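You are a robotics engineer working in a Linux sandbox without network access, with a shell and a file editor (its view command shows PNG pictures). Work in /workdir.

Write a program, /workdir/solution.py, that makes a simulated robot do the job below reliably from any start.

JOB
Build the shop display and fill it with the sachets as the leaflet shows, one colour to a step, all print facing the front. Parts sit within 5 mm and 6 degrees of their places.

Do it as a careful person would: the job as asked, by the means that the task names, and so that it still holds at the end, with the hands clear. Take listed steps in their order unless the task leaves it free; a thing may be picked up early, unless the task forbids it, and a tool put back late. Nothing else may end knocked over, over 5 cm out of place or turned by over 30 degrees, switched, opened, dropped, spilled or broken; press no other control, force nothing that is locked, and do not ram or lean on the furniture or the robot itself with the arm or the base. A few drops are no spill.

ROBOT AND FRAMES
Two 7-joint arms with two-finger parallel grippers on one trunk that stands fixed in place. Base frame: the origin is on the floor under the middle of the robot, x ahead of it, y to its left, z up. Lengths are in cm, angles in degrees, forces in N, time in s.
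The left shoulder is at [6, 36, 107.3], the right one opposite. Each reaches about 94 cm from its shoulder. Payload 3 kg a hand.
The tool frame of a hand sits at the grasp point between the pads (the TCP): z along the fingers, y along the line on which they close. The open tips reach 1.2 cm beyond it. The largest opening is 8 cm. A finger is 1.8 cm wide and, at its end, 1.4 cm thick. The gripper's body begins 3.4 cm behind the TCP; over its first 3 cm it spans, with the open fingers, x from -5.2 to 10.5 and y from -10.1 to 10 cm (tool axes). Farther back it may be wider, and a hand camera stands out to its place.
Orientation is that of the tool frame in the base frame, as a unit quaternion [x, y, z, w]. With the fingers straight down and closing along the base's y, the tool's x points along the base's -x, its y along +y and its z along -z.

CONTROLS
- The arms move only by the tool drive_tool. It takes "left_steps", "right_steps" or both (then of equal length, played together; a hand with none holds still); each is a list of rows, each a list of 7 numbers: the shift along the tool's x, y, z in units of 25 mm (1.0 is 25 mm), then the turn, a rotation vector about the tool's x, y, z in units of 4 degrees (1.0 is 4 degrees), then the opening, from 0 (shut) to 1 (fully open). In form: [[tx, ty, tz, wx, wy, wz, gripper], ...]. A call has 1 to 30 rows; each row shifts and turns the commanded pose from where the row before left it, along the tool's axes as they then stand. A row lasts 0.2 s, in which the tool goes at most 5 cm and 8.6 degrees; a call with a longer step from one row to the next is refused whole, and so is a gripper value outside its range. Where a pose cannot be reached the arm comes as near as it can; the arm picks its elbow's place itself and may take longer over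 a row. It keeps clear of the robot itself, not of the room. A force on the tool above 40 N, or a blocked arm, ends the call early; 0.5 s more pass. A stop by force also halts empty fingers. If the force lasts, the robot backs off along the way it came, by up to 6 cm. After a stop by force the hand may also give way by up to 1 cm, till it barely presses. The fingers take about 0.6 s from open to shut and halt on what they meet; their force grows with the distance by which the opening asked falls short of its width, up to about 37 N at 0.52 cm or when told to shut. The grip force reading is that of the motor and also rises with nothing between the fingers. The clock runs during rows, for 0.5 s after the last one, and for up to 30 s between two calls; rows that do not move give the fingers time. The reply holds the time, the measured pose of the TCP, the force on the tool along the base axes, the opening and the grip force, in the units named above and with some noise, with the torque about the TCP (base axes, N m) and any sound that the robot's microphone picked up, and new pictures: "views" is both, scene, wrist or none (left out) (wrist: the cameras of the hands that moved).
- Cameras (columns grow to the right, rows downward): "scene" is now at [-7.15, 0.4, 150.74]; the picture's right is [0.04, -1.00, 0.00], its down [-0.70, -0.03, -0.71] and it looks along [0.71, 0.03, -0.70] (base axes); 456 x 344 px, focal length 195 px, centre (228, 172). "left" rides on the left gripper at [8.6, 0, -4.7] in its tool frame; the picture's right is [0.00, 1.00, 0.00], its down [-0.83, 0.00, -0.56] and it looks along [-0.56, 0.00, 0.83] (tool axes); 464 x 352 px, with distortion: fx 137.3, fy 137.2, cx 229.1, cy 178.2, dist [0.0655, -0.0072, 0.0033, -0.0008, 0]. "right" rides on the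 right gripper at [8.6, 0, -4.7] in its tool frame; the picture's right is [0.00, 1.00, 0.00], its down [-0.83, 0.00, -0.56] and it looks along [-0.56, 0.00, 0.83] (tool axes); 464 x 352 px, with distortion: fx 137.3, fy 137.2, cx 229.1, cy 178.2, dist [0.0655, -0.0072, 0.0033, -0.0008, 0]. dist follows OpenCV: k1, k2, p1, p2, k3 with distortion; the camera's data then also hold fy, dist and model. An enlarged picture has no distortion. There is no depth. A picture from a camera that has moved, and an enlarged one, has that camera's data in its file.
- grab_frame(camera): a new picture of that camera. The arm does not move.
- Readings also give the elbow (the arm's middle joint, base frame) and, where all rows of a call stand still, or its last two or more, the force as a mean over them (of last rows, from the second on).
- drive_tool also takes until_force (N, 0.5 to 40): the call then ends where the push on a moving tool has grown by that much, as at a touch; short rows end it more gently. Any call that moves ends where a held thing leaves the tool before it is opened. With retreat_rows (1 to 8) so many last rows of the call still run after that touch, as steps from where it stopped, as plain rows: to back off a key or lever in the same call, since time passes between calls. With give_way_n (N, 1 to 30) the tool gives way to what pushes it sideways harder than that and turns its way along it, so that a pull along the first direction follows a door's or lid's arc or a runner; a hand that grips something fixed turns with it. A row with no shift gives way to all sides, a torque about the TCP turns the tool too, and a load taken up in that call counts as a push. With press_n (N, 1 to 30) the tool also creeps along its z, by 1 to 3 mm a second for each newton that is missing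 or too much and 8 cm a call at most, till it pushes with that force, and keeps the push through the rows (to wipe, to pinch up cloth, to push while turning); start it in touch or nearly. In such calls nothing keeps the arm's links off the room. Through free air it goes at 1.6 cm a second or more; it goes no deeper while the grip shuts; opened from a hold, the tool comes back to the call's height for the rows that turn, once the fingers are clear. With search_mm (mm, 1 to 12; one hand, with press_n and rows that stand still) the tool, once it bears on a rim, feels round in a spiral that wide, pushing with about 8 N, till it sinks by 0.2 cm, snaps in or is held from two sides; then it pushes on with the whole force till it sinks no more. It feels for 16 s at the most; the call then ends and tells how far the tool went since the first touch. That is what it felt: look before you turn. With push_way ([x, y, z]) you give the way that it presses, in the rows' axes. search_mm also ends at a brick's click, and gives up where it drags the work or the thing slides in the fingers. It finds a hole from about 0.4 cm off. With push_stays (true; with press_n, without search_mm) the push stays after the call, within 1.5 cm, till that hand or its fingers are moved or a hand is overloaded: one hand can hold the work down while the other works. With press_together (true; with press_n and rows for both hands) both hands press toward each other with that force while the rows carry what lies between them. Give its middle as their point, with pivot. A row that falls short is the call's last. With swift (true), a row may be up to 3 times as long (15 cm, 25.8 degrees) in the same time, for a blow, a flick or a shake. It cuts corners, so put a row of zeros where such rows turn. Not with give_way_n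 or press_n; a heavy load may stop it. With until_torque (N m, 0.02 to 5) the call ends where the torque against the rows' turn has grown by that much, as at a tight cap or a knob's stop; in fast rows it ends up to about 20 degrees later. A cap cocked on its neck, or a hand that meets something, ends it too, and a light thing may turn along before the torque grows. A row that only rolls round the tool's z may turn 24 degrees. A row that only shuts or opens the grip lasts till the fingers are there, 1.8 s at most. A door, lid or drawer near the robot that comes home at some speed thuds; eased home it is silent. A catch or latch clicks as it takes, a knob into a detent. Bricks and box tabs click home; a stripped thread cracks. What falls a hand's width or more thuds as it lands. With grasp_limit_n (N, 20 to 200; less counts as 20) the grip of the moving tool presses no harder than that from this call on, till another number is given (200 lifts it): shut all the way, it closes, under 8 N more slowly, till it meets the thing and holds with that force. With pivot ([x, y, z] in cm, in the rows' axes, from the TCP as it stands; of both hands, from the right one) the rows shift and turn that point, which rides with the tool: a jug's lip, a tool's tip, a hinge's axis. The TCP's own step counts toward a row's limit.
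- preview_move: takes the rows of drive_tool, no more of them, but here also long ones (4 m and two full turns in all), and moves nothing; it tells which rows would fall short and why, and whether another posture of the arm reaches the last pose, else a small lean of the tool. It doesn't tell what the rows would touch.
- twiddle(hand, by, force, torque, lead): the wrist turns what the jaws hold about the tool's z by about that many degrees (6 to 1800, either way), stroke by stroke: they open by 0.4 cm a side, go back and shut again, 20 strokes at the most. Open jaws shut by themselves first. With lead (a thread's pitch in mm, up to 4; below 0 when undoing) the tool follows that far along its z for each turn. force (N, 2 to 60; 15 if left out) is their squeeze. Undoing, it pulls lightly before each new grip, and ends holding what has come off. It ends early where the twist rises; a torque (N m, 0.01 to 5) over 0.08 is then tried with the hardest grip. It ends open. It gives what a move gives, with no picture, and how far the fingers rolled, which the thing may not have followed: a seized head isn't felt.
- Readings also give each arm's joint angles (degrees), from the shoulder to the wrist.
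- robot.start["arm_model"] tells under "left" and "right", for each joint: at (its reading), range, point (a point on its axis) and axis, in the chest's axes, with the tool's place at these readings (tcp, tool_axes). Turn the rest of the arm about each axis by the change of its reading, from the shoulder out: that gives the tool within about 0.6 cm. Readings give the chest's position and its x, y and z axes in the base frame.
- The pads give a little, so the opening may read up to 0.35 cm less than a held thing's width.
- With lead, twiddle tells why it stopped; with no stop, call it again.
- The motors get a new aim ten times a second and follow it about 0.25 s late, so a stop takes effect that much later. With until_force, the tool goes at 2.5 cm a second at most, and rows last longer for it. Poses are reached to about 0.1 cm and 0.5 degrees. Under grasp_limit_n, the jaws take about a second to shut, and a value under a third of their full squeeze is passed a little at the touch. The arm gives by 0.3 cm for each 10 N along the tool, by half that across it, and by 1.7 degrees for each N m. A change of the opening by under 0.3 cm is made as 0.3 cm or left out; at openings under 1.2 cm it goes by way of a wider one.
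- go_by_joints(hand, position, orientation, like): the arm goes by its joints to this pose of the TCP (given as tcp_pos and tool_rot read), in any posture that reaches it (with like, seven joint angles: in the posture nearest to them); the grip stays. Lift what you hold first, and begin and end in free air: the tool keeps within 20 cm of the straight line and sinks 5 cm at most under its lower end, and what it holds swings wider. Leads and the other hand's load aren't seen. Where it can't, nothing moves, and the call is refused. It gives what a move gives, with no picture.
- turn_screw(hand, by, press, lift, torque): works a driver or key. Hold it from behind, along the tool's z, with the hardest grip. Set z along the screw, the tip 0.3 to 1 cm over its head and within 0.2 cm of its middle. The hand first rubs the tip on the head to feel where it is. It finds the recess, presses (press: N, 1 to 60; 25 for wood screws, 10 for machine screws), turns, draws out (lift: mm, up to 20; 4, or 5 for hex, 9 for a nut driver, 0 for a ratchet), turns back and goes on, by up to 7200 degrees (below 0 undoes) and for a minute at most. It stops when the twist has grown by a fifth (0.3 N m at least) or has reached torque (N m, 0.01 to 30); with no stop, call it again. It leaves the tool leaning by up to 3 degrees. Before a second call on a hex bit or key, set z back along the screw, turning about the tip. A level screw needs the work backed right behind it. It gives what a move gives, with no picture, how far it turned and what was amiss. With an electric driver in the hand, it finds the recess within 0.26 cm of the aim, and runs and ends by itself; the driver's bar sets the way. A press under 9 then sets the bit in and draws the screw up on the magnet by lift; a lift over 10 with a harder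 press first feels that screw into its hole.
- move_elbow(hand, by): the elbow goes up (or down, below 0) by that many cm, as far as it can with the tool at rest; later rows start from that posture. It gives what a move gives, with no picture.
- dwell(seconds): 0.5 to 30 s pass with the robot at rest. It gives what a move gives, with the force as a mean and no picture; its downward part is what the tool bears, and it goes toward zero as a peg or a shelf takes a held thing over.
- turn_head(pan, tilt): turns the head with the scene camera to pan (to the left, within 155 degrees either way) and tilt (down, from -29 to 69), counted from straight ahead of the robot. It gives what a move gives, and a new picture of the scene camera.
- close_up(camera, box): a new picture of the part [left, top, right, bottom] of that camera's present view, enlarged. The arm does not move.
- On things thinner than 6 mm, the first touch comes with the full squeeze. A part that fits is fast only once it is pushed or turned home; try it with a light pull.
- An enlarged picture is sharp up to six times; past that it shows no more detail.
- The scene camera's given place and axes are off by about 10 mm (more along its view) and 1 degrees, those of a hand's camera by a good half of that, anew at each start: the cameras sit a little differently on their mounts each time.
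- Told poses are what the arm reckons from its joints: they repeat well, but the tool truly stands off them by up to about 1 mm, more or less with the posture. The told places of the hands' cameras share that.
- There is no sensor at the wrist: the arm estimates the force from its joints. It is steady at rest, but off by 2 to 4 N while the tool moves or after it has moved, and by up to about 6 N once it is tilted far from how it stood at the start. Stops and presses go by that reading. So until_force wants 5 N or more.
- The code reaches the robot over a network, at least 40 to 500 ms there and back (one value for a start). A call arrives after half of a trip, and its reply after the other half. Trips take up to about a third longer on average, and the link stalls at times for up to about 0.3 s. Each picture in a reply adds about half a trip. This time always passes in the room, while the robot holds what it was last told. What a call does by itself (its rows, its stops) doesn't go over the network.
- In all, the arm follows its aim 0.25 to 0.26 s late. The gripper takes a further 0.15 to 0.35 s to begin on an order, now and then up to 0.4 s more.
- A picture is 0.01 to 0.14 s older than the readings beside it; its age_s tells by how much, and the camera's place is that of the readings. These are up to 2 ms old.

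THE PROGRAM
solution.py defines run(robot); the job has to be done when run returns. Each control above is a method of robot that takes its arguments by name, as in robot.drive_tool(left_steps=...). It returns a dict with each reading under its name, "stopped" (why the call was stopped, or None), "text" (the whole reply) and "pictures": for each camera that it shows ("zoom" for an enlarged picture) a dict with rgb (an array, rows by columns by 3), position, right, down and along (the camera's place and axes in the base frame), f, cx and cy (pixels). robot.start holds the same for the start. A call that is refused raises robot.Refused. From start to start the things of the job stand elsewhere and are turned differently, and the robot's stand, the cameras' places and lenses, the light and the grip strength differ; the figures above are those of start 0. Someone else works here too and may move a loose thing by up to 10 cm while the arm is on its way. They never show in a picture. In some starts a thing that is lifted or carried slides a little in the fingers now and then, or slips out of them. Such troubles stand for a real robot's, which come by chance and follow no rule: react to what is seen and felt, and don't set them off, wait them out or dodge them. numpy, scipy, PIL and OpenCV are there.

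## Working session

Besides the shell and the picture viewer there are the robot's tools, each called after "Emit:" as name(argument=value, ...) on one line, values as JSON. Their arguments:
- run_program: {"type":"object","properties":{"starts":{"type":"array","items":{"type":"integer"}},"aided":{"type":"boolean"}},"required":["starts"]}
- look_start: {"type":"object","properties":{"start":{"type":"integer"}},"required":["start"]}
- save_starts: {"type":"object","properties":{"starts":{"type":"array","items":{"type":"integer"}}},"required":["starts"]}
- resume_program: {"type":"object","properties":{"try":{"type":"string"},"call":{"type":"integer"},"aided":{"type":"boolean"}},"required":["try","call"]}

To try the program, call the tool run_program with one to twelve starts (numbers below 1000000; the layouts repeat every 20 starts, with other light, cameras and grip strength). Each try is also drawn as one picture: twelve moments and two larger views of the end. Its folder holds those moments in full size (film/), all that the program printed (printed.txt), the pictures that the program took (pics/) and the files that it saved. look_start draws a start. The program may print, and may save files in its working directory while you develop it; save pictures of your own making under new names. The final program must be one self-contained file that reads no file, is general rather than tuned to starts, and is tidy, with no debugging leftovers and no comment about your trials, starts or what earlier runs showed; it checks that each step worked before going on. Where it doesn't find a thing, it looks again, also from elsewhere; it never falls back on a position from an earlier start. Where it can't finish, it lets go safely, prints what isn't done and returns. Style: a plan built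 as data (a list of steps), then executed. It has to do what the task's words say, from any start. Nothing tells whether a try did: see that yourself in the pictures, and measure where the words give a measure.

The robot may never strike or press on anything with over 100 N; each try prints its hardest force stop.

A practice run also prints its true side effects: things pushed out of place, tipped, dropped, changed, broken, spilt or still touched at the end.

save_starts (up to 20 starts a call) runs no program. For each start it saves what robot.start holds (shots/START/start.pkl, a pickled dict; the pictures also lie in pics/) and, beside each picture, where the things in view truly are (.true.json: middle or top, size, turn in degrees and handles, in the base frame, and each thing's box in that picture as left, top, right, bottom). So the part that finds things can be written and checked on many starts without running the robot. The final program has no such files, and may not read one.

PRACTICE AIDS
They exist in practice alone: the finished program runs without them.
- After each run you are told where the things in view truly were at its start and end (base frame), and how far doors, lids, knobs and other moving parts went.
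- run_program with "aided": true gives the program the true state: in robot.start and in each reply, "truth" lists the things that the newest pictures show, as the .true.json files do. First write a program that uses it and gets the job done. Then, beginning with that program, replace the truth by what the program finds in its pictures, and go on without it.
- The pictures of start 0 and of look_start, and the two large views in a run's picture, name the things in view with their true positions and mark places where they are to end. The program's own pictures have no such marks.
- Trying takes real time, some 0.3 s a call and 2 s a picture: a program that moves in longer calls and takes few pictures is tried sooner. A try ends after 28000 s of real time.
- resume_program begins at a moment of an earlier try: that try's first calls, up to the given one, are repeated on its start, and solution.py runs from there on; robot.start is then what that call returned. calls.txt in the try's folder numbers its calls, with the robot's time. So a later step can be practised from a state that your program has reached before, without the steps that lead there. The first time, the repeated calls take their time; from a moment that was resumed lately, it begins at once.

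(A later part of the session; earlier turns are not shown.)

View /workdir/pics/m.png

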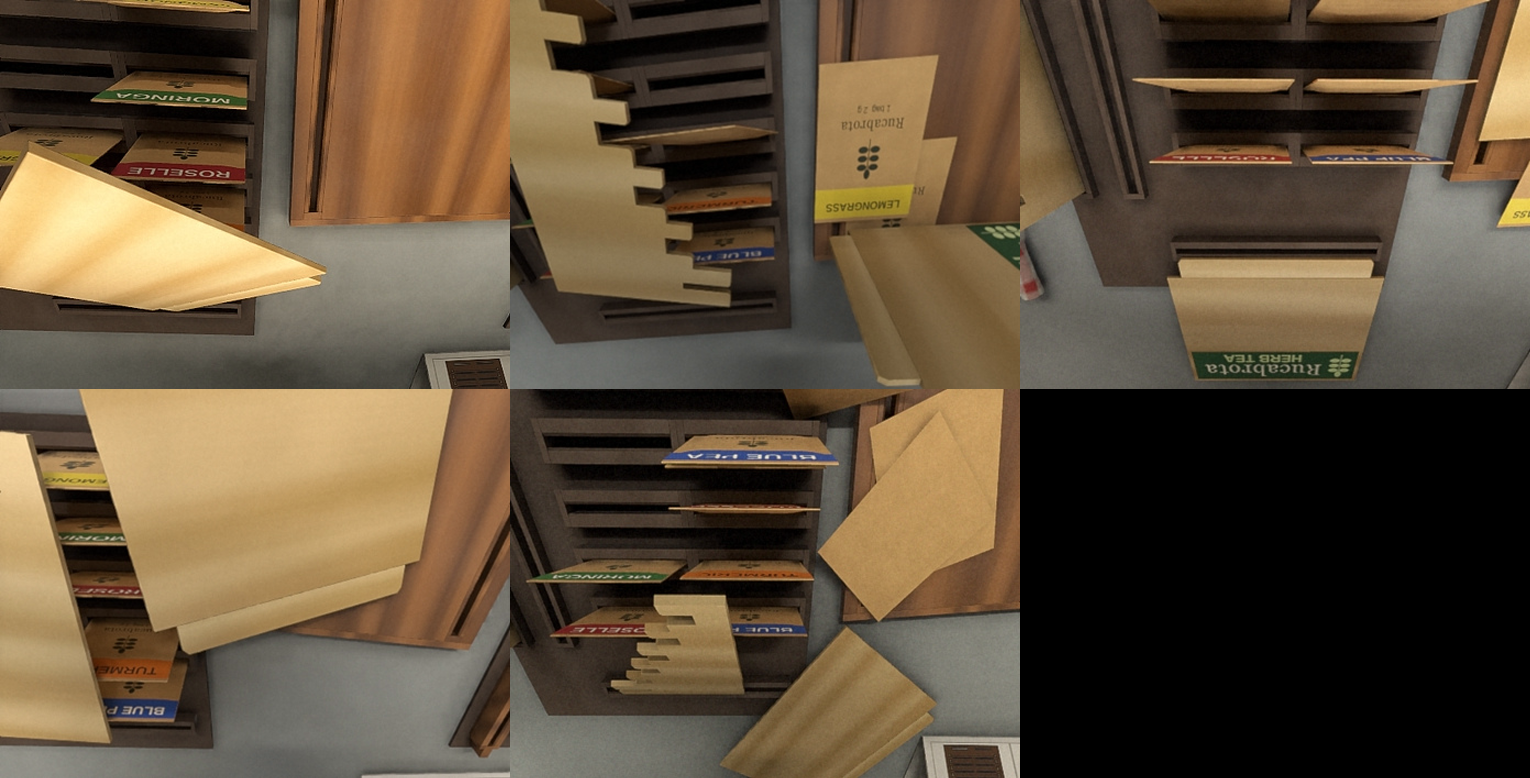

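```bash
cd /workdir && ls -la . src src/old && cat build.py && wc -l src/*.py
```

```text
.:
total 124
drwxr-xr-x  7 agent agent  4096 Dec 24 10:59 .
drwxr-xr-x 22 root  root   4096 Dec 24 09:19 ..
-rw-r--r--  1 agent agent   518 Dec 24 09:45 build.py
-rw-r--r--  1 agent agent   276 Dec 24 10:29 ends.py
-rwxr-xr-x  1 agent agent   266 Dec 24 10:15 lg.sh
-rw-r--r--  1 agent agent   433 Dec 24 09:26 mont.py
drwxr-xr-x  4 agent agent  4096 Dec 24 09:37 pics
drwxr-xr-x 49 agent agent  4096 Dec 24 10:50 runs
drwxr-xr-x 22 agent agent  4096 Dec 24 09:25 shots
-rw-r--r--  1 agent agent   425 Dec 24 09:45 show.py
-rw-r--r--  1 agent agent 64168 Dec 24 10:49 solution.py
drwxr-xr-x  3 agent agent  4096 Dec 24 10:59 src
drwxr-xr-x  3 agent agent  4096 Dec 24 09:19 start0
-rw-r--r--  1 agent agent   829 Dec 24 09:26 summ.py
-rw-r--r--  1 agent agent  1751 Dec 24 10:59 tfind.py

src:
total 100
drwxr-xr-x 3 agent agent  4096 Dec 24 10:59 .
drwxr-xr-x 7 agent agent  4096 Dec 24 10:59 ..
-rw-r--r-- 1 agent agent  7682 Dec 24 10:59 a_model.py
-rw-r--r-- 1 agent agent 14437 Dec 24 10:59 b_vision.py
-rw-r--r-- 1 agent agent  5388 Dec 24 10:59 bb_find.py
-rw-r--r-- 1 agent agent  9631 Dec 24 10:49 c_robot.py
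-rw-r--r-- 1 agent agent 27319 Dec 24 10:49 d_job.py
-rw-r--r-- 1 agent agent  2805 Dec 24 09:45 dev.py
-rw-r--r-- 1 agent agent   293 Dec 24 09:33 he0.pkl
-rw-r--r-- 1 agent agent   327 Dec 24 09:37 he1.pkl
drwxr-xr-x 2 agent agent  4096 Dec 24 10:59 old
-rw-r--r-- 1 agent agent  3544 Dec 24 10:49 z_debug.py

src/old:
total 32
drwxr-xr-x 2 agent agent 4096 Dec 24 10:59 .
drwxr-xr-x 3 agent agent 4096 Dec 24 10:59 ..
-rw-r--r-- 1 agent agent 2256 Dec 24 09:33 meas.py
-rw-r--r-- 1 agent agent 2238 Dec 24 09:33 meas2.py
-rw-r--r-- 1 agent agent 2561 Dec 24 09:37 meas3.py
-rw-r--r-- 1 agent agent 2440 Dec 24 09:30 mini.py
-rw-r--r-- 1 agent agent 2300 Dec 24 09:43 t1.py
-rw-r--r-- 1 agent agent 1880 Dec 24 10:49 x1.py
"""build.py dev|final [extra.py]: joins src/[a-y]_*.py into solution.py (#D lines and z_debug only in dev)"""
import sys,glob
mode=sys.argv[1]
s=''.join(open(f).read() for f in sorted(glob.glob('/workdir/src/[a-y]_*.py')))
for f in sys.argv[2:]: s+='\n'+open(f).read()
if mode=='dev': s+=open('/workdir/src/z_debug.py').read()
else: s=''.join(l for l in s.splitlines(True) if not l.rstrip().endswith('#D'))
compile(s,'solution.py','exec'); open('/workdir/solution.py','w').write(s); print(len(s.splitlines()),'lines')
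  183 src/a_model.py
  290 src/b_vision.py
   89 src/bb_find.py
  197 src/c_robot.py
  514 src/d_job.py
   47 src/dev.py
   52 src/z_debug.py
 1372 total
```

```bash
cd /workdir && cat src/a_model.py
```

```text
"""Builds the stepped shop display from its leaflet and fills it with the sachets.

Every thing is modelled as a few coloured boxes. The model is fitted to the edges in the
pictures before each grip, before each insertion and after each release.
Lengths are in cm, angles in degrees, poses are 4 x 4 matrices in the robot's base frame.
"""
import itertools

import cv2
import numpy as np
from numpy.linalg import inv as inverse
from scipy.ndimage import gaussian_filter1d, maximum_filter1d
from scipy.optimize import linear_sum_assignment
from scipy.spatial import KDTree
from scipy.spatial.transform import Rotation

# ---------------------------------------------------------------------------- poses


def shift(x=0.0, y=0.0, z=0.0):
    pose = np.eye(4)
    pose[:3, 3] = x, y, z
    return pose


def turn(x=0.0, y=0.0, z=0.0):
    """A turn given as a rotation vector in degrees."""
    pose = np.eye(4)
    pose[:3, :3] = cv2.Rodrigues(np.radians([x, y, z]))[0]
    return pose


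def carry(pose, points):
    return np.asarray(points, float) @ pose[:3, :3].T + pose[:3, 3]


def turn_of(pose):
    return Rotation.from_matrix(pose[:3, :3]).as_rotvec(degrees=True)


def yaw_of(pose):
    return np.degrees(np.arctan2(pose[1, 0] - pose[0, 1], pose[0, 0] + pose[1, 1]))


def gap(a, b, point=(0, 0, 0)):
    """Distance (at a point of the frame) and angle between two poses."""
    return (np.linalg.norm(carry(a, point) - carry(b, point)),
            np.linalg.norm(turn_of(inverse(a) @ b)))


def unit(vectors):
    return vectors / (np.linalg.norm(vectors, axis=-1, keepdims=True) + 1e-9)


# ---------------------------------------------------------------------------- the kit

TABLE = 72.0
FLOOR = 0.6  # a tray's top and the bottom of every slot, over the table
COLOURS = {
    "table": (135, 138, 133), "wood": (160, 105, 62), "tray": (75, 60, 50), "slot": (40, 27, 18),
    "ply": (220, 185, 120), "kraft": (225, 175, 110), "banner": (48, 105, 66),
    "green": (60, 150, 65), "red": (210, 48, 60), "yellow": (245, 215, 50),
    "blue": (48, 88, 195), "orange": (255, 135, 40), "white": (250, 250, 245),
    "black": (58, 60, 68), "robot": (12, 12, 12), "finger": (130, 130, 130),
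}
CARRIERS = ("base", "rack", "tray")
STEPS = [(-5.87 + 3.0 * k, 2.0 + 1.6 * k) for k in range(5)]  # notch in the display: x, height
SIDE_X, SIDE_Y = 1.5, 9.8
POCKET_Y = 4.7
TAG_X, TAG_Y = -10.1, 5.0
HEADER_X, HEADER_Z = 9.0, 9.4
RACK = [(3.6 * row, side * POCKET_Y) for row in range(-2, 3) for side in (1, -1)]
RACK_SIDES = [(1.3, -13.6), (1.3, -18.0)]
RACK_HEADER = (15.3, -1.3)
TRAY_TAGS = [(-12.17, 5.5), (-12.17, -5.5)]


def box(x, y, z, colour):
    """A box from three ranges; a single number stands for a range of plus and minus that."""
    ranges = [(-r, r) if np.isscalar(r) else sorted(r) for r in (x, y, z)]
    return np.array(ranges, float).T, colour


def around(middle, half):
    return middle - half, middle + half


def side_boxes():
    outline = []
    for x, height in STEPS:
        x -= SIDE_X
        outline += [(x - 0.54, height + 1.8), (x + 0.54, height), (x + 1.47, height + 1.8)]
    x = HEADER_X - SIDE_X
    outline += [(x - 0.25, 12.8), (x + 0.25, HEADER_Z), (9.0, 12.8)]
    starts = [-9.0] + [end for end, _ in outline]
    return [box((start, end), 0.3, (0, top), "ply") for start, (end, top) in zip(starts, outline)]


def boxes_of(kind, colour):
    """The boxes of a thing; its frame is at the middle of its foot, with the front toward -x."""
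    both = (1, -1)
    if kind == "base":
        return ([box(11.75, 11.8, (0, 2), "wood")]
                + [box(around(SIDE_X, 9.08), around(s * SIDE_Y, 0.4), (1.99, 2.004), "slot") for s in both]
                + [box(around(TAG_X, 0.27), around(s * TAG_Y, 3.58), (1.99, 2.004), "slot") for s in both])
    if kind == "rack":
        return ([box((-9.08, 19.75), (-19.7, 10.1), (0, FLOOR), "tray")]
                + [box(around(x, 1.08), 9.35, (FLOOR, 2.6), "tray") for x, _ in RACK[::2]]
                + [box(around(x, 9.45), around(y, 0.9), (FLOOR, 2.0), "tray") for x, y in RACK_SIDES]
                + [box(around(RACK_HEADER[0], 0.8), around(RACK_HEADER[1], 10.6), (FLOOR, 2.6), "tray")])
    if kind == "tray":
        return ([box(14.5, 12.5, (0, FLOOR), "tray")]
                + [box(around(x, 0.7), around(y, 3.97), (FLOOR, 1.8), "tray") for x, y in TRAY_TAGS])
    if kind == "side":
        return side_boxes()
    if kind == "rail":
        return ([box(1.1, 9.4, (0, 2.8), "wood"), box(0.49, 10.7, (0, 2.8), "wood")]
                + [box(0.31, around(s * POCKET_Y, 4.22), (2.79, 2.804), "slot") for s in both])
    if kind == "sachet":
        return [box(0.05, 4.1, (0, 10.42), "kraft"), box((-0.054, -0.04), 4.1, (7.82, 10.14), colour)]
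    if kind == "header":
        return [box(0.2, 10.1, (0, 2), "ply"), box(0.2, 10.7, (2, 18), "ply"),
                box((-0.204, -0.19), 10.25, (12.5, 17.5), "banner")]
    return [box(0.2, 3.5, (0, 4.2), colour)]


class Thing:
    """A rigid thing made of boxes, with sample points along the edges of these."""

    def __init__(self, kind, pose=None, colour=None, boxes=None):
        self.kind, self.pose = kind, pose
        self.dress(colour, boxes)

    def dress(self, colour, boxes=None):
        boxes = boxes or boxes_of(self.kind, colour)
        self.colour = colour
        self.boxes = np.array([limits for limits, _ in boxes])
        self.colours = np.array([COLOURS[name] for _, name in boxes], float)
        self.low, self.high = self.boxes[:, 0].min(0), self.boxes[:, 1].max(0)
        self.middle = (self.low + self.high) / 2
        self.radius = np.linalg.norm(self.high - self.low) / 2
        self.corners = np.array([c for limits in self.boxes for c in itertools.product(*limits.T)])
        if self.kind != "robot":
            self.points, self.axes = self.edge_samples()

    def edge_samples(self):
        samples = []
        for limits, axis in itertools.product(self.boxes, range(3)):
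            size = limits[1] - limits[0]
            if size[axis] < 0.35:
                continue
            count = int(np.clip(3.2 * np.sqrt(size[axis]), 2, 16))
            places = [limits[:, k] if size[k] > 0.02 else [limits[:, k].mean()] for k in range(3)]
            places[axis] = limits[0, axis] + size[axis] * (np.arange(count) + 0.75) / (count + 0.5)
            samples += [(*point, axis) for point in itertools.product(*places)]
        samples = np.unique(np.round(samples, 3), axis=0)
        return samples[:, :3], samples[:, 3].astype(int)

    @property
    def centre(self):
        return carry(self.pose, self.middle)

    def __str__(self):
        return f"{self.colour} {self.kind}" if self.colour else self.kind


def clearance(a, b):
    """How far apart two things are at least; below 0 they overlap."""
    apart = np.linalg.norm(a.centre - b.centre) - a.radius - b.radius
    if apart > 3:
        return apart
    first, second = a.pose[:3, :3].T, b.pose[:3, :3].T
    crossed = np.cross(first[:, None], second[None]).reshape(9, 3)
    axes = np.r_[first, second, unit(crossed[np.linalg.norm(crossed, axis=1) > 0.01])]
    middles = [carry(t.pose, t.boxes.mean(1)) @ axes.T for t in (a, b)]
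    halves = [(t.boxes[:, 1] - t.boxes[:, 0]) / 2 @ np.abs(axes @ t.pose[:3, :3]).T for t in (a, b)]
    return (np.abs(middles[0][:, None] - middles[1]) - halves[0][:, None] - halves[1]).max(2).min()


def room(thing, others):
    """The least clearance of a thing from the table and from other things."""
    over_table = carry(thing.pose, thing.corners)[:, 2].min() - TABLE
    return min([over_table] + [clearance(thing, o) for o in others if o is not thing and o.pose is not None])
```

```bash
cd /workdir && cat src/b_vision.py
```

```text
# ---------------------------------------------------------------------------- seeing

# Log brightness and two log colour ratios; differences of these hardly depend on the light.
FEATURES = np.array([[0.33, 0.34, 0.33], [2.0, -2.0, 0.0], [0.0, 2.0, -2.0]], np.float32).T


def features(rgb):
    return np.log(np.asarray(rgb, np.float32) + 12) @ FEATURES


class Shot:
    """An undistorted picture, its camera's pose and the robot's own boxes at that moment."""

    def __init__(self, picture, camera, mounts, robot_parts):
        self.camera, self.mounts, self.robot_parts = camera, mounts, robot_parts
        self.rgb = np.asarray(picture["rgb"])
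        self.image = cv2.GaussianBlur(features(self.rgb), (0, 0), 0.7)
        self.focal = picture["f"]
        self.middle = np.array([picture["cx"], picture["cy"]]) - 0.5
        axes = np.array([picture["right"], picture["down"], picture["along"]]).T
        self.told = shift(*picture["position"])
        self.told[:3, :3] = Rotation.from_matrix(axes).as_matrix()
        self.slack = np.eye(4)
        self.subject = None  # set where only one thing is to be fitted to this picture

    @property
    def pose(self):
        return self.slack @ self.told @ self.mounts[self.camera]

    def project(self, points):
        local = carry(inverse(self.pose), points)
        depth = np.maximum(local[..., 2:], 1e-3)
        return local[..., :2] / depth * self.focal + self.middle, depth[..., 0]

    def rays(self, pixels):
        local = np.c_[(pixels - self.middle) / self.focal, np.ones(len(pixels))]
        return unit(local @ self.pose[:3, :3].T)

    def shows(self, pixels, rim=4):
        return ((pixels > rim) & (pixels < np.array(self.rgb.shape[1::-1]) - 1 - rim)).all(-1)

    def read(self, pixels, image=None):
        image = self.image if image is None else image
        pixels = np.clip(pixels, -1e4, 1e4).astype(np.float32)
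        return cv2.remap(image, pixels, None, cv2.INTER_LINEAR, borderMode=cv2.BORDER_REPLICATE)


def cast(eye, rays, things):
    """For each ray: how far it goes, which thing it meets (-1: none) and the colour there."""
    reach = np.where(rays[:, 2] < -0.02, (TABLE - 0.15 - eye[2]) / np.minimum(rays[:, 2], -0.02), 1e3)
    met = np.full(len(rays), -1)
    colour = np.tile(np.array(COLOURS["table"], float), (len(rays), 1))
    for number, thing in enumerate(things):
        to_centre = thing.centre - eye
        near = np.flatnonzero(to_centre @ to_centre - (rays @ to_centre) ** 2 < thing.radius ** 2)
        if not len(near):
            continue
        local = rays[near] @ thing.pose[:3, :3] + 1e-12
        planes = (thing.boxes - carry(inverse(thing.pose), eye))[None] / local[:, None, None]
        entries = np.minimum(planes[:, :, 0], planes[:, :, 1])
        enter, leave = entries.max(2), np.maximum(planes[:, :, 0], planes[:, :, 1]).min(2)
        enter[(enter > leave) | (enter < 0)] = np.inf
        rows, first = np.arange(len(near)), enter.argmin(1)
        face = entries[rows, first].argmax(1)
        upward = -np.sign(local[rows, face]) * thing.pose[2, face]
        shaded = thing.colours[first] * (0.68 + 0.32 * upward)[:, None]
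        closer = enter[rows, first] < reach[near]
        hit = near[closer]
        reach[hit], met[hit], colour[hit] = enter[rows, first][closer], number, shaded[closer]
    return reach, met, colour


class Edges:
    """The edge samples of a thing that a shot should show, with the colour step expected at each."""

    def __init__(self, shot, thing, scene):
        self.shot, self.thing = shot, thing
        eye = shot.pose[:3, 3]
        points = carry(thing.pose, thing.points)
        pixels, depth = shot.project(points)
        along = shot.project(points + 0.01 * thing.pose[:3, thing.axes].T)[0] - pixels
        scale = shot.focal / depth
        keep = np.flatnonzero(shot.shows(pixels) & (np.linalg.norm(along, axis=1) > 0.002 * scale))
        points, pixels, along, scale = points[keep], pixels[keep], unit(along[keep]), scale[keep]
        across = along @ [[0, 1], [-1, 0]]
        others = [t for t in scene if t is not thing and t.pose is not None]
        things = [thing] + others + shot.robot_parts
        probes = np.concatenate([pixels + side * across for side in (-1.5, 1.5, -0.02, 0.02)])
        reach, met, colour = (v.reshape(4, len(keep), *v.shape[1:])
                              for v in cast(eye, shot.rays(probes), things))
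        tint = features(colour)
        step = tint[1] - tint[0]
        size = np.linalg.norm(step, axis=1)
        distance = np.linalg.norm(points - eye, axis=1)
        own = ((met[2:] == 0) & (np.abs(reach[2:] - distance) < 0.12)).any(0)
        clear = (met <= len(others)).all(0) & ((met == 0) | (reach > distance - 0.6)).all(0)
        keep_too = own & clear & (size > 0.2) & (np.linalg.norm(tint[3] - tint[2], axis=1) > 0.6 * size)
        self.points, self.pixels, self.along, self.across, self.scale, self.step, self.size = (
            v[keep_too] for v in (points, pixels, along, across, scale, step, size))
        self.axes = thing.axes[keep][keep_too]
        in_shadow = ((met[2:] != 0) & (reach[2:] < distance + 0.4)).any(0)[keep_too]
        self.weight = np.clip(self.size / 0.9, 0.3, 1.0) * np.where(in_shadow, 0.3, 1.0)

    def __len__(self):
        return len(self.points)

    def likeness(self, steps):
        """How well colour steps (samples by places by features) match the expected ones."""
        along = np.einsum("npk,nk->np", steps, unit(self.step).astype(np.float32))
        agree = along / (np.sqrt(np.einsum("npk,npk->np", steps, steps)) + 1e-6)
        return np.maximum(along, 0) * agree ** 2 / np.clip(self.size, 0.5, 1.6)[:, None]

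    def scan(self, reach):
        """Rates the picture across each sample, up to reach cm either way."""
        self.half = int(np.clip(reach * np.percentile(self.scale, 80), 5, 90))
        offsets = np.arange(-self.half - 1, self.half + 2)
        line = self.pixels[:, None] + offsets[None, :, None] * self.across[:, None]
        spread = np.clip(0.08 * self.scale, 0.7, 2.5)[:, None, None] * self.along[:, None]
        values = sum(self.shot.read(line + k * spread) for k in (-1, 0, 1)) / 3
        self.profile = self.likeness(values[:, 2:] - values[:, :-2]) * self.shot.shows(line[:, 1:-1], 1)
        before, here, after = self.profile[:, :-2], self.profile[:, 1:-1], self.profile[:, 2:]
        peak = (here >= before) & (here > after) & (here > 0.08)
        self.strength = np.where(peak, np.tanh(here / 0.35), 0)
        self.offsets = offsets[2:-2] + peak * 0.5 * (after - before) / (2 * here - before - after + 1e-6)

    def nearest(self, expected, width):
        """The offset and strength of the best peak near the expected offset of each sample."""
        rating = self.strength ** 2 * np.exp(-0.5 * ((self.offsets - expected[:, None]) / width[:, None]) ** 2)
        rows, best = np.arange(len(self)), rating.argmax(1)
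        return self.offsets[rows, best], self.strength[rows, best]

    def slope(self, frame):
        """Pixels across each edge for a shift (cm) and turn (degrees) of the thing in a frame."""
        pose = self.shot.pose
        lean = ((self.pixels - self.shot.middle) * self.across).sum(1) / self.shot.focal
        push = self.scale[:, None] * np.c_[self.across, -lean] @ pose[:3, :3].T
        twist = np.radians(np.cross(self.points - frame[:3, 3], push))
        return np.c_[push @ frame[:3, :3], twist @ frame[:3, :3]]


class Play:
    """How far some things may be off together: three shifts and three turns in a frame."""

    def __init__(self, things, spread, frame=None):
        self.things, self.spread = things, np.array(spread, float)
        self.frame = things[0].pose if frame is None else frame

    def slope(self, edges):
        return edges.slope(self.frame) if edges.thing in self.things else None

    def apply(self, move):
        for thing in self.things:
            thing.pose = self.frame @ move @ inverse(self.frame) @ thing.pose


class MountPlay:
    """How far a camera may sit off its told place on its mount."""

    def __init__(self, mounts, camera, spread):
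        self.mounts, self.camera, self.spread = mounts, camera, np.array(spread, float)

    def slope(self, edges):
        return -edges.slope(edges.shot.pose) if edges.shot.camera == self.camera else None

    def apply(self, move):
        self.mounts[self.camera] = self.mounts[self.camera] @ move


class ShotPlay:
    """How far the pose told with some pictures, all from one place, may be off."""

    def __init__(self, shots, spread):
        self.shots, self.spread = shots, np.array(spread, float)

    def slope(self, edges):
        return -edges.slope(edges.shot.pose) if edges.shot in self.shots else None

    def apply(self, move):
        for shot in self.shots:
            shot.slack = shot.pose @ move @ inverse(shot.pose) @ shot.slack


def scanned_edges(shots, things, scene, reach):
    found = [Edges(shot, thing, scene) for shot in shots for thing in things if shot.subject in (None, thing)]
    found = [edges for edges in found if len(edges)]
    for edges in found:
        edges.scan(reach)
    return found


def nudge(play, amount):
    amount = amount * play.spread
    play.apply(shift(*amount[:3]) @ turn(*amount[3:]))


def seek(shots, play, scene, reach):
    """Moves things to the best of many poses within their play, so that a fit can take over."""
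    found = scanned_edges(shots, play.things, scene, reach)
    random = np.random.default_rng(0)
    slopes = [(play.slope(edges) * play.spread).astype(np.float32) for edges in found]
    best = np.zeros((1, 6))
    for count, width, blur in ((2500, 1.0, 0.09), (1200, 0.25, 0.05), (800, 0.08, 0.025)):
        tries = np.r_[best, best[random.integers(len(best), size=count)] + width * random.normal(size=(count, 6))]
        rating = -0.3 * (tries ** 2 * (play.spread > 0)).sum(1)
        for edges, slope in zip(found, slopes):
            pixels = max(1.0, blur * edges.half)
            smooth = maximum_filter1d(np.tanh(edges.profile / 0.35), 2 * int(pixels / 2) + 1, axis=1)
            smooth = np.pad(gaussian_filter1d(smooth, pixels, axis=1), ((0, 0), (1, 1)))
            index = np.clip(slope @ tries.T.astype(np.float32) + edges.half + 1.5, 0, 2 * edges.half + 2)
            rating += edges.weight @ np.take_along_axis(smooth, index.astype(int), 1)
        best = tries[np.argsort(-rating)[:25]]
    nudge(play, best[0])


def fit(shots, things, plays, scene, widths=(0.2, 0.08)):
    """Least squares on the edges of things, within the given plays, looking ever more narrowly."""
    total = np.zeros(6 * len(plays))
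    for width in widths:
        found = scanned_edges(shots, things, scene, 3 * width)
        slopes = [np.zeros((len(edges), len(total))) for edges in found]
        for (edges, slope), (k, play) in itertools.product(zip(found, slopes), enumerate(plays)):
            part = play.slope(edges)
            if part is not None:
                slope[:, 6 * k:6 * k + 6] = part * play.spread
        change = np.zeros(len(total))
        for narrow in (1.0, 1.0, 0.8, 0.6, 0.5, 0.5):
            normal, right = np.eye(len(total)), -total.copy()
            for edges, slope in zip(found, slopes):
                expected, window = slope @ change, np.maximum(narrow * width * edges.scale, 1.0)
                offset, strength = edges.nearest(expected, 1.5 * window)
                noise = 0.7 + 0.05 * edges.scale
                weight = edges.weight * strength / (1 + ((offset - expected) / window) ** 2) ** 2 / noise ** 2
                normal += slope.T @ (weight[:, None] * slope)
                right += slope.T @ (weight * offset)
            change = np.linalg.solve(normal, right)
        total += change
        for k, play in enumerate(plays):
            nudge(play, change[6 * k:6 * k + 6])


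def tally(shots, thing, scene):
    """How much of a thing's edges the pictures show and how much they should, for each direction."""
    seen, expected = np.zeros(3), np.zeros(3)
    for edges in scanned_edges(shots, [thing], scene, 0.3):
        window = 0.8 + 0.07 * edges.scale
        offset, strength = edges.nearest(np.zeros(len(edges)), window)
        there = (np.abs(offset) < 1.3 * window) * np.minimum(strength / 0.45, 1)
        seen += np.bincount(edges.axes, edges.weight * there, 3)
        expected += np.bincount(edges.axes, edges.weight, 3)
    return seen, expected


def support(shots, thing, scene):
    """The share of a thing's expected edges that the pictures show, with each direction counting."""
    seen, expected = tally(shots, thing, scene)
    if expected.sum() < 5:
        return 0.0
    say = np.minimum(expected, 12)
    return float(say @ (seen / (expected + 1e-9)) / say.sum())


def sweep(shot, thing, scene, lies, area, pitch, count=1):
    """The best poses of a thing over an area ((x0, x1), (y0, y1)), for each way it may lie."""
    grid = np.stack(np.meshgrid(*(np.arange(a, b + pitch, pitch) for a, b in area), [0.0]), -1).reshape(-1, 3)
    middle, before = grid.mean(0), thing.pose
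    camera = inverse(shot.pose)
    moves = ((grid - middle) @ camera[:3, :3].T).astype(np.float32)
    scale = shot.focal / shot.project(middle + (0, 0, TABLE))[1]
    image = cv2.GaussianBlur(shot.image, (0, 0), max(0.3 * pitch * scale, 0.5))
    ratings = np.zeros((len(lies), len(grid)))
    for rating, lie in zip(ratings, lies):
        thing.pose = shift(*middle) @ lie
        edges = Edges(shot, thing, scene)
        if len(edges) < 8:
            continue
        side = (0.7 * pitch * edges.scale[:, None] * edges.across)[:, None].astype(np.float32)
        for first in range(0, len(grid), 4000):
            local = carry(camera, edges.points).astype(np.float32)[:, None] + moves[first:first + 4000]
            pixels = local[..., :2] * (shot.focal / np.maximum(local[..., 2:], 1)) + shot.middle.astype(np.float32)
            match = edges.likeness(shot.read(pixels + side, image) - shot.read(pixels - side, image))
            rating[first:first + 4000] = edges.weight @ np.tanh(match / 0.5) / edges.weight.sum()
    thing.pose = before
    poses = []
    for _ in range(count):
        lie, place = np.unravel_index(ratings.argmax(), ratings.shape)
        poses.append(shift(*grid[place]) @ lies[lie])
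        ratings[:, np.linalg.norm(grid - grid[place], axis=1) < 2.5] = -1
    return poses
```

```bash
cd /workdir && cat src/c_robot.py
```

```text
# ---------------------------------------------------------------------------- the robot

DOWN = turn(y=180)  # fingers down, closing along y, the camera on the near side
OPEN = 8.0
TIP = 1.25


class Trouble(Exception):
    """A step did not work out and has to be tried anew."""


class Slipped(Trouble):
    """The held part has left the fingers."""


def hand_boxes(opening, margin=0.0):
    half = opening / 2
    boxes = [box(2.3, 10.1, (-5.5, -3.4), "robot"), box(3.15, 10.4, (-12.0, -5.5), "robot"),
             box((-5.2, -2.5), 2.6, (-10.5, -4.8), "robot"), box((3.0, 7.5), 0.8, (-10.5, -6.2), "robot"),
             box(5.0, 5.0, (-27.0, -10.5), "robot")]
    for side in (1, -1):
        boxes += [box(0.9, (side * half, side * (half + 1.45)), (-0.9, TIP), "robot"),
                  box(1.0, (side * (half + 0.6), side * (half + 2.0)), (-2.1, -0.9), "robot"),
                  box(1.05, (side * (half + 0.6), side * (half + 2.6)), (-3.4, -2.1), "robot")]
    if not margin:
        boxes.append(box((7.2, 10.8), 1.6, (-7.5, -3.8), "robot"))
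    return [(limits + [[-margin], [margin]], colour) for limits, colour in boxes]


def hand_at(pose, opening, margin=0.0):
    """The hand as a thing; with a margin, as what it may hide from a camera."""
    return Thing("robot", pose, boxes=hand_boxes(opening, margin))


def fingertips(pose, opening):
    """The sharp edges of the rubber pads, as the hand's own camera sees them."""
    half = opening / 2
    tips = Thing("fingertips", pose, boxes=[
        box(0.86, (side * (half + inner), side * (half + outer)), (back, 1.06), colour) for side in (1, -1)
        for inner, outer, back, colour in ((0.25, 1.0, -0.5, "robot"), (1.0, 1.4, -1.5, "finger"))])
    keep = (np.abs(np.abs(tips.points[:, 1]) - half - 0.7) < 0.35) & (tips.points[:, 2] > -0.55)
    tips.points, tips.axes = np.repeat(tips.points[keep], 3, axis=0), np.repeat(tips.axes[keep], 3)
    return tips


def limb(start, end, radius):
    along = unit(end - start)
    across = unit(np.cross(along, (0.01, 0.02, 1)))
    pose = shift(*start)
    pose[:3, :3] = np.c_[along, across, np.cross(along, across)]
    return Thing("robot", pose, boxes=[box((-radius, np.linalg.norm(end - start)), radius, radius, "robot")])


class Arm:
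    """One arm: its readings, its commanded pose, and moves given as poses in the base frame."""

    def __init__(self, robot, name):
        self.robot, self.name = robot, name
        self.side = 1 if name == "left" else -1
        start = robot.start
        self.shoulder = np.add(start["chest position"], start["arm_model"][name]["point"][0])
        self.held = self.in_hand = None
        self.read(start)
        self.aim, self.opening = self.pose, OPEN
        picture = start["pictures"][name]
        self.camera = inverse(self.pose) @ Shot(picture, name, {}, []).told

    def read(self, reply):
        pose = shift(*reply[f"{self.name}_tcp_pos"])
        pose[:3, :3] = Rotation.from_quat(reply[f"{self.name}_tool_rot"]).as_matrix()
        self.stands_at(pose)
        self.width = reply[f"{self.name}_width"]
        self.force = np.array(reply[f"{self.name}_wrist_force"])
        self.joints = np.array(reply[f"{self.name}_joint angles"])
        self.elbow = np.array(reply[f"{self.name}_elbow"])

    def stands_at(self, pose):
        self.pose = pose
        if self.held:
            self.held.pose = pose @ self.in_hand

    def outline(self):
        wrist = carry(self.pose, (0, 0, -20.7))
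        return [hand_at(self.pose, self.width, 0.25), limb(self.shoulder, self.elbow, 8), limb(self.elbow, wrist, 8)]

    def bearing(self, pose):
        x, y, _ = carry(pose, (0, 0, -20.7)) - self.shoulder
        return np.degrees(np.arctan2(y, x))

    def split(self, pose):
        """A tool pose as its lean and its yaw, the yaw counted the way the last joint can go."""
        upright = pose @ DOWN
        middle = self.bearing(pose) - 45 * self.side
        yaw = (yaw_of(upright) - middle + 180) % 360 - 180 + middle
        return turn_of(upright @ turn(z=-yaw)), yaw

    def stretch(self, pose):
        """The distance from the shoulder to the wrist that a tool pose takes; 71.9 is the most."""
        x, y, z = carry(inverse(pose), self.shoulder)
        return np.hypot(np.hypot(x, y) - 8.8, z + 20.7)

    def between(self, start, end, step, angle=8.0):
        """Poses from start (left out) to end, at most a step and an angle apart."""
        (lean0, yaw0), (lean1, yaw1) = self.split(start), self.split(end)
        way = end[:3, 3] - start[:3, 3]
        turning = abs(yaw1 - yaw0) + np.linalg.norm(lean1 - lean0)
        count = int(np.ceil(max(np.linalg.norm(way) / step, turning / angle, 1)))
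        return [shift(*start[:3, 3] + part * way) @ turn(*lean0 + part * (lean1 - lean0))
                @ turn(z=yaw0 + part * (yaw1 - yaw0)) @ DOWN for part in np.arange(1, count + 1) / count]

    def path(self, poses, step, angle=8.0):
        return [pose for start, end in zip([self.aim] + poses, poses) for pose in self.between(start, end, step, angle)]

    def rows(self, poses):
        moves = [inverse(start) @ end for start, end in zip([self.aim] + poses, poses)]
        return [[*map(float, move[:3, 3] / 2.5), *map(float, turn_of(move) / 4), float(self.opening / OPEN)]
                for move in moves]

    def move(self, *poses, step=3.0, angle=8.0, **options):
        """Drives through poses in straight lines. Returns whether it got to the end unstopped."""
        path = self.path(list(poses), step, angle)
        for first in range(0, len(path), 30):
            part = path[first:first + 30]
            reply = self.robot.drive_tool(**{f"{self.name}_steps": self.rows(part)}, **options)
            self.read(reply)
            dmove(self, part[-1], reply, options)  #D
            self.aim = self.pose if reply["stopped"] else part[-1]
            if self.held and (self.width < 0.1 or "left" in (reply["stopped"] or "").replace("left hand", "")):
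                raise Slipped(f"the {self.held} slipped out of the fingers")
            if reply["stopped"]:
                return False
        return True

    def glide(self, *poses, step=3.0):
        """Moves through free air, and makes sure that the tool has arrived."""
        for _ in range(3):
            if not self.move(*poses, poses[-1], step=step):
                raise Trouble(f"the {self.name} hand met something on its way")
            distance, angle = gap(self.pose, self.aim)
            if distance < 0.25 and angle < 1.0:
                self.aim = shift(*0.3 * (self.pose[:3, 3] - self.aim[:3, 3])) @ self.aim
                return
            self.aim, poses = self.pose, poses[-1:]
        if distance > 0.6 or angle > 2.5:
            raise Trouble(f"the {self.name} hand does not reach its place")

    def set_opening(self, opening, **options):
        self.opening = opening
        self.move(self.aim, self.aim, **options)

    def unwind(self):
        """Brings the elbow back over the shoulder if the first joints have wound up."""
        facing = -self.side * self.bearing(self.pose)
        if abs(self.joints[0] - facing) < 80 and abs(self.joints[2]) < 90:
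            return
        like = [facing, 10, 0, float(self.joints[3]), 0, 55, float(self.joints[6])]
        try:
            self.read(self.robot.go_by_joints(hand=self.name, position=self.pose[:3, 3].tolist(), like=like,
                                              orientation=Rotation.from_matrix(self.pose[:3, :3]).as_quat().tolist()))
            self.aim = self.pose
            dlog("unwound", self.name, self.joints)  #D
        except self.robot.Refused as refusal:
            print(f"The {self.name} arm keeps its posture: {refusal}")


class Cameras:
    """Takes enlarged pictures of given places, and keeps what is known of the cameras' mounts."""

    def __init__(self, robot, arms):
        self.robot, self.arms = robot, arms
        self.mounts = {name: np.eye(4) for name in ("scene", "left", "right")}
        self.lenses = dict(robot.start["pictures"])

    def turn_head(self, pan, tilt):
        self.lenses["scene"] = self.robot.turn_head(pan=pan, tilt=tilt)["pictures"]["scene"]

    def shoot(self, camera, points, margin=2.0):
        """A picture that holds the points with a margin round them, as far as the camera sees them."""
        lens, arm = self.lenses[camera], self.arms.get(camera)
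        pose = arm.pose @ arm.camera if arm else Shot(lens, camera, self.mounts, []).pose
        points = (np.reshape(points, (-1, 1, 3)) + margin * np.r_[np.eye(3), -np.eye(3)]).reshape(-1, 3)
        local = carry(inverse(pose), points)
        local = np.c_[np.clip(local[:, :2] / np.maximum(local[:, 2:], 0.5), (-1.4, -1.1), (1.4, 1.1)), np.ones(len(local))]
        matrix = np.array([[lens["f"], 0, lens["cx"]], [0, lens.get("fy", lens["f"]), lens["cy"]], [0, 0, 1]])
        pixels = cv2.projectPoints(local, np.zeros(3), np.zeros(3), matrix, np.array(lens.get("dist", np.zeros(5))))[0][:, 0]
        full = np.array(lens["rgb"].shape[1::-1])
        half = full * np.clip((np.ptp(pixels, axis=0) / full).max(), 1 / 6, 0.8) / 2
        middle = np.clip((pixels.min(0) + pixels.max(0)) / 2, half, full - half)
        picture = self.robot.close_up(camera=camera, box=[int(v) for v in np.r_[middle - half, middle + half]])
        shot = Shot(picture["pictures"]["zoom"], camera, self.mounts, [])
        if arm:
            arm.stands_at(shot.told @ inverse(arm.camera))
        shot.robot_parts = [part for each in self.arms.values() for part in each.outline()]
        dshot(shot, picture)  #D
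        return shot
```

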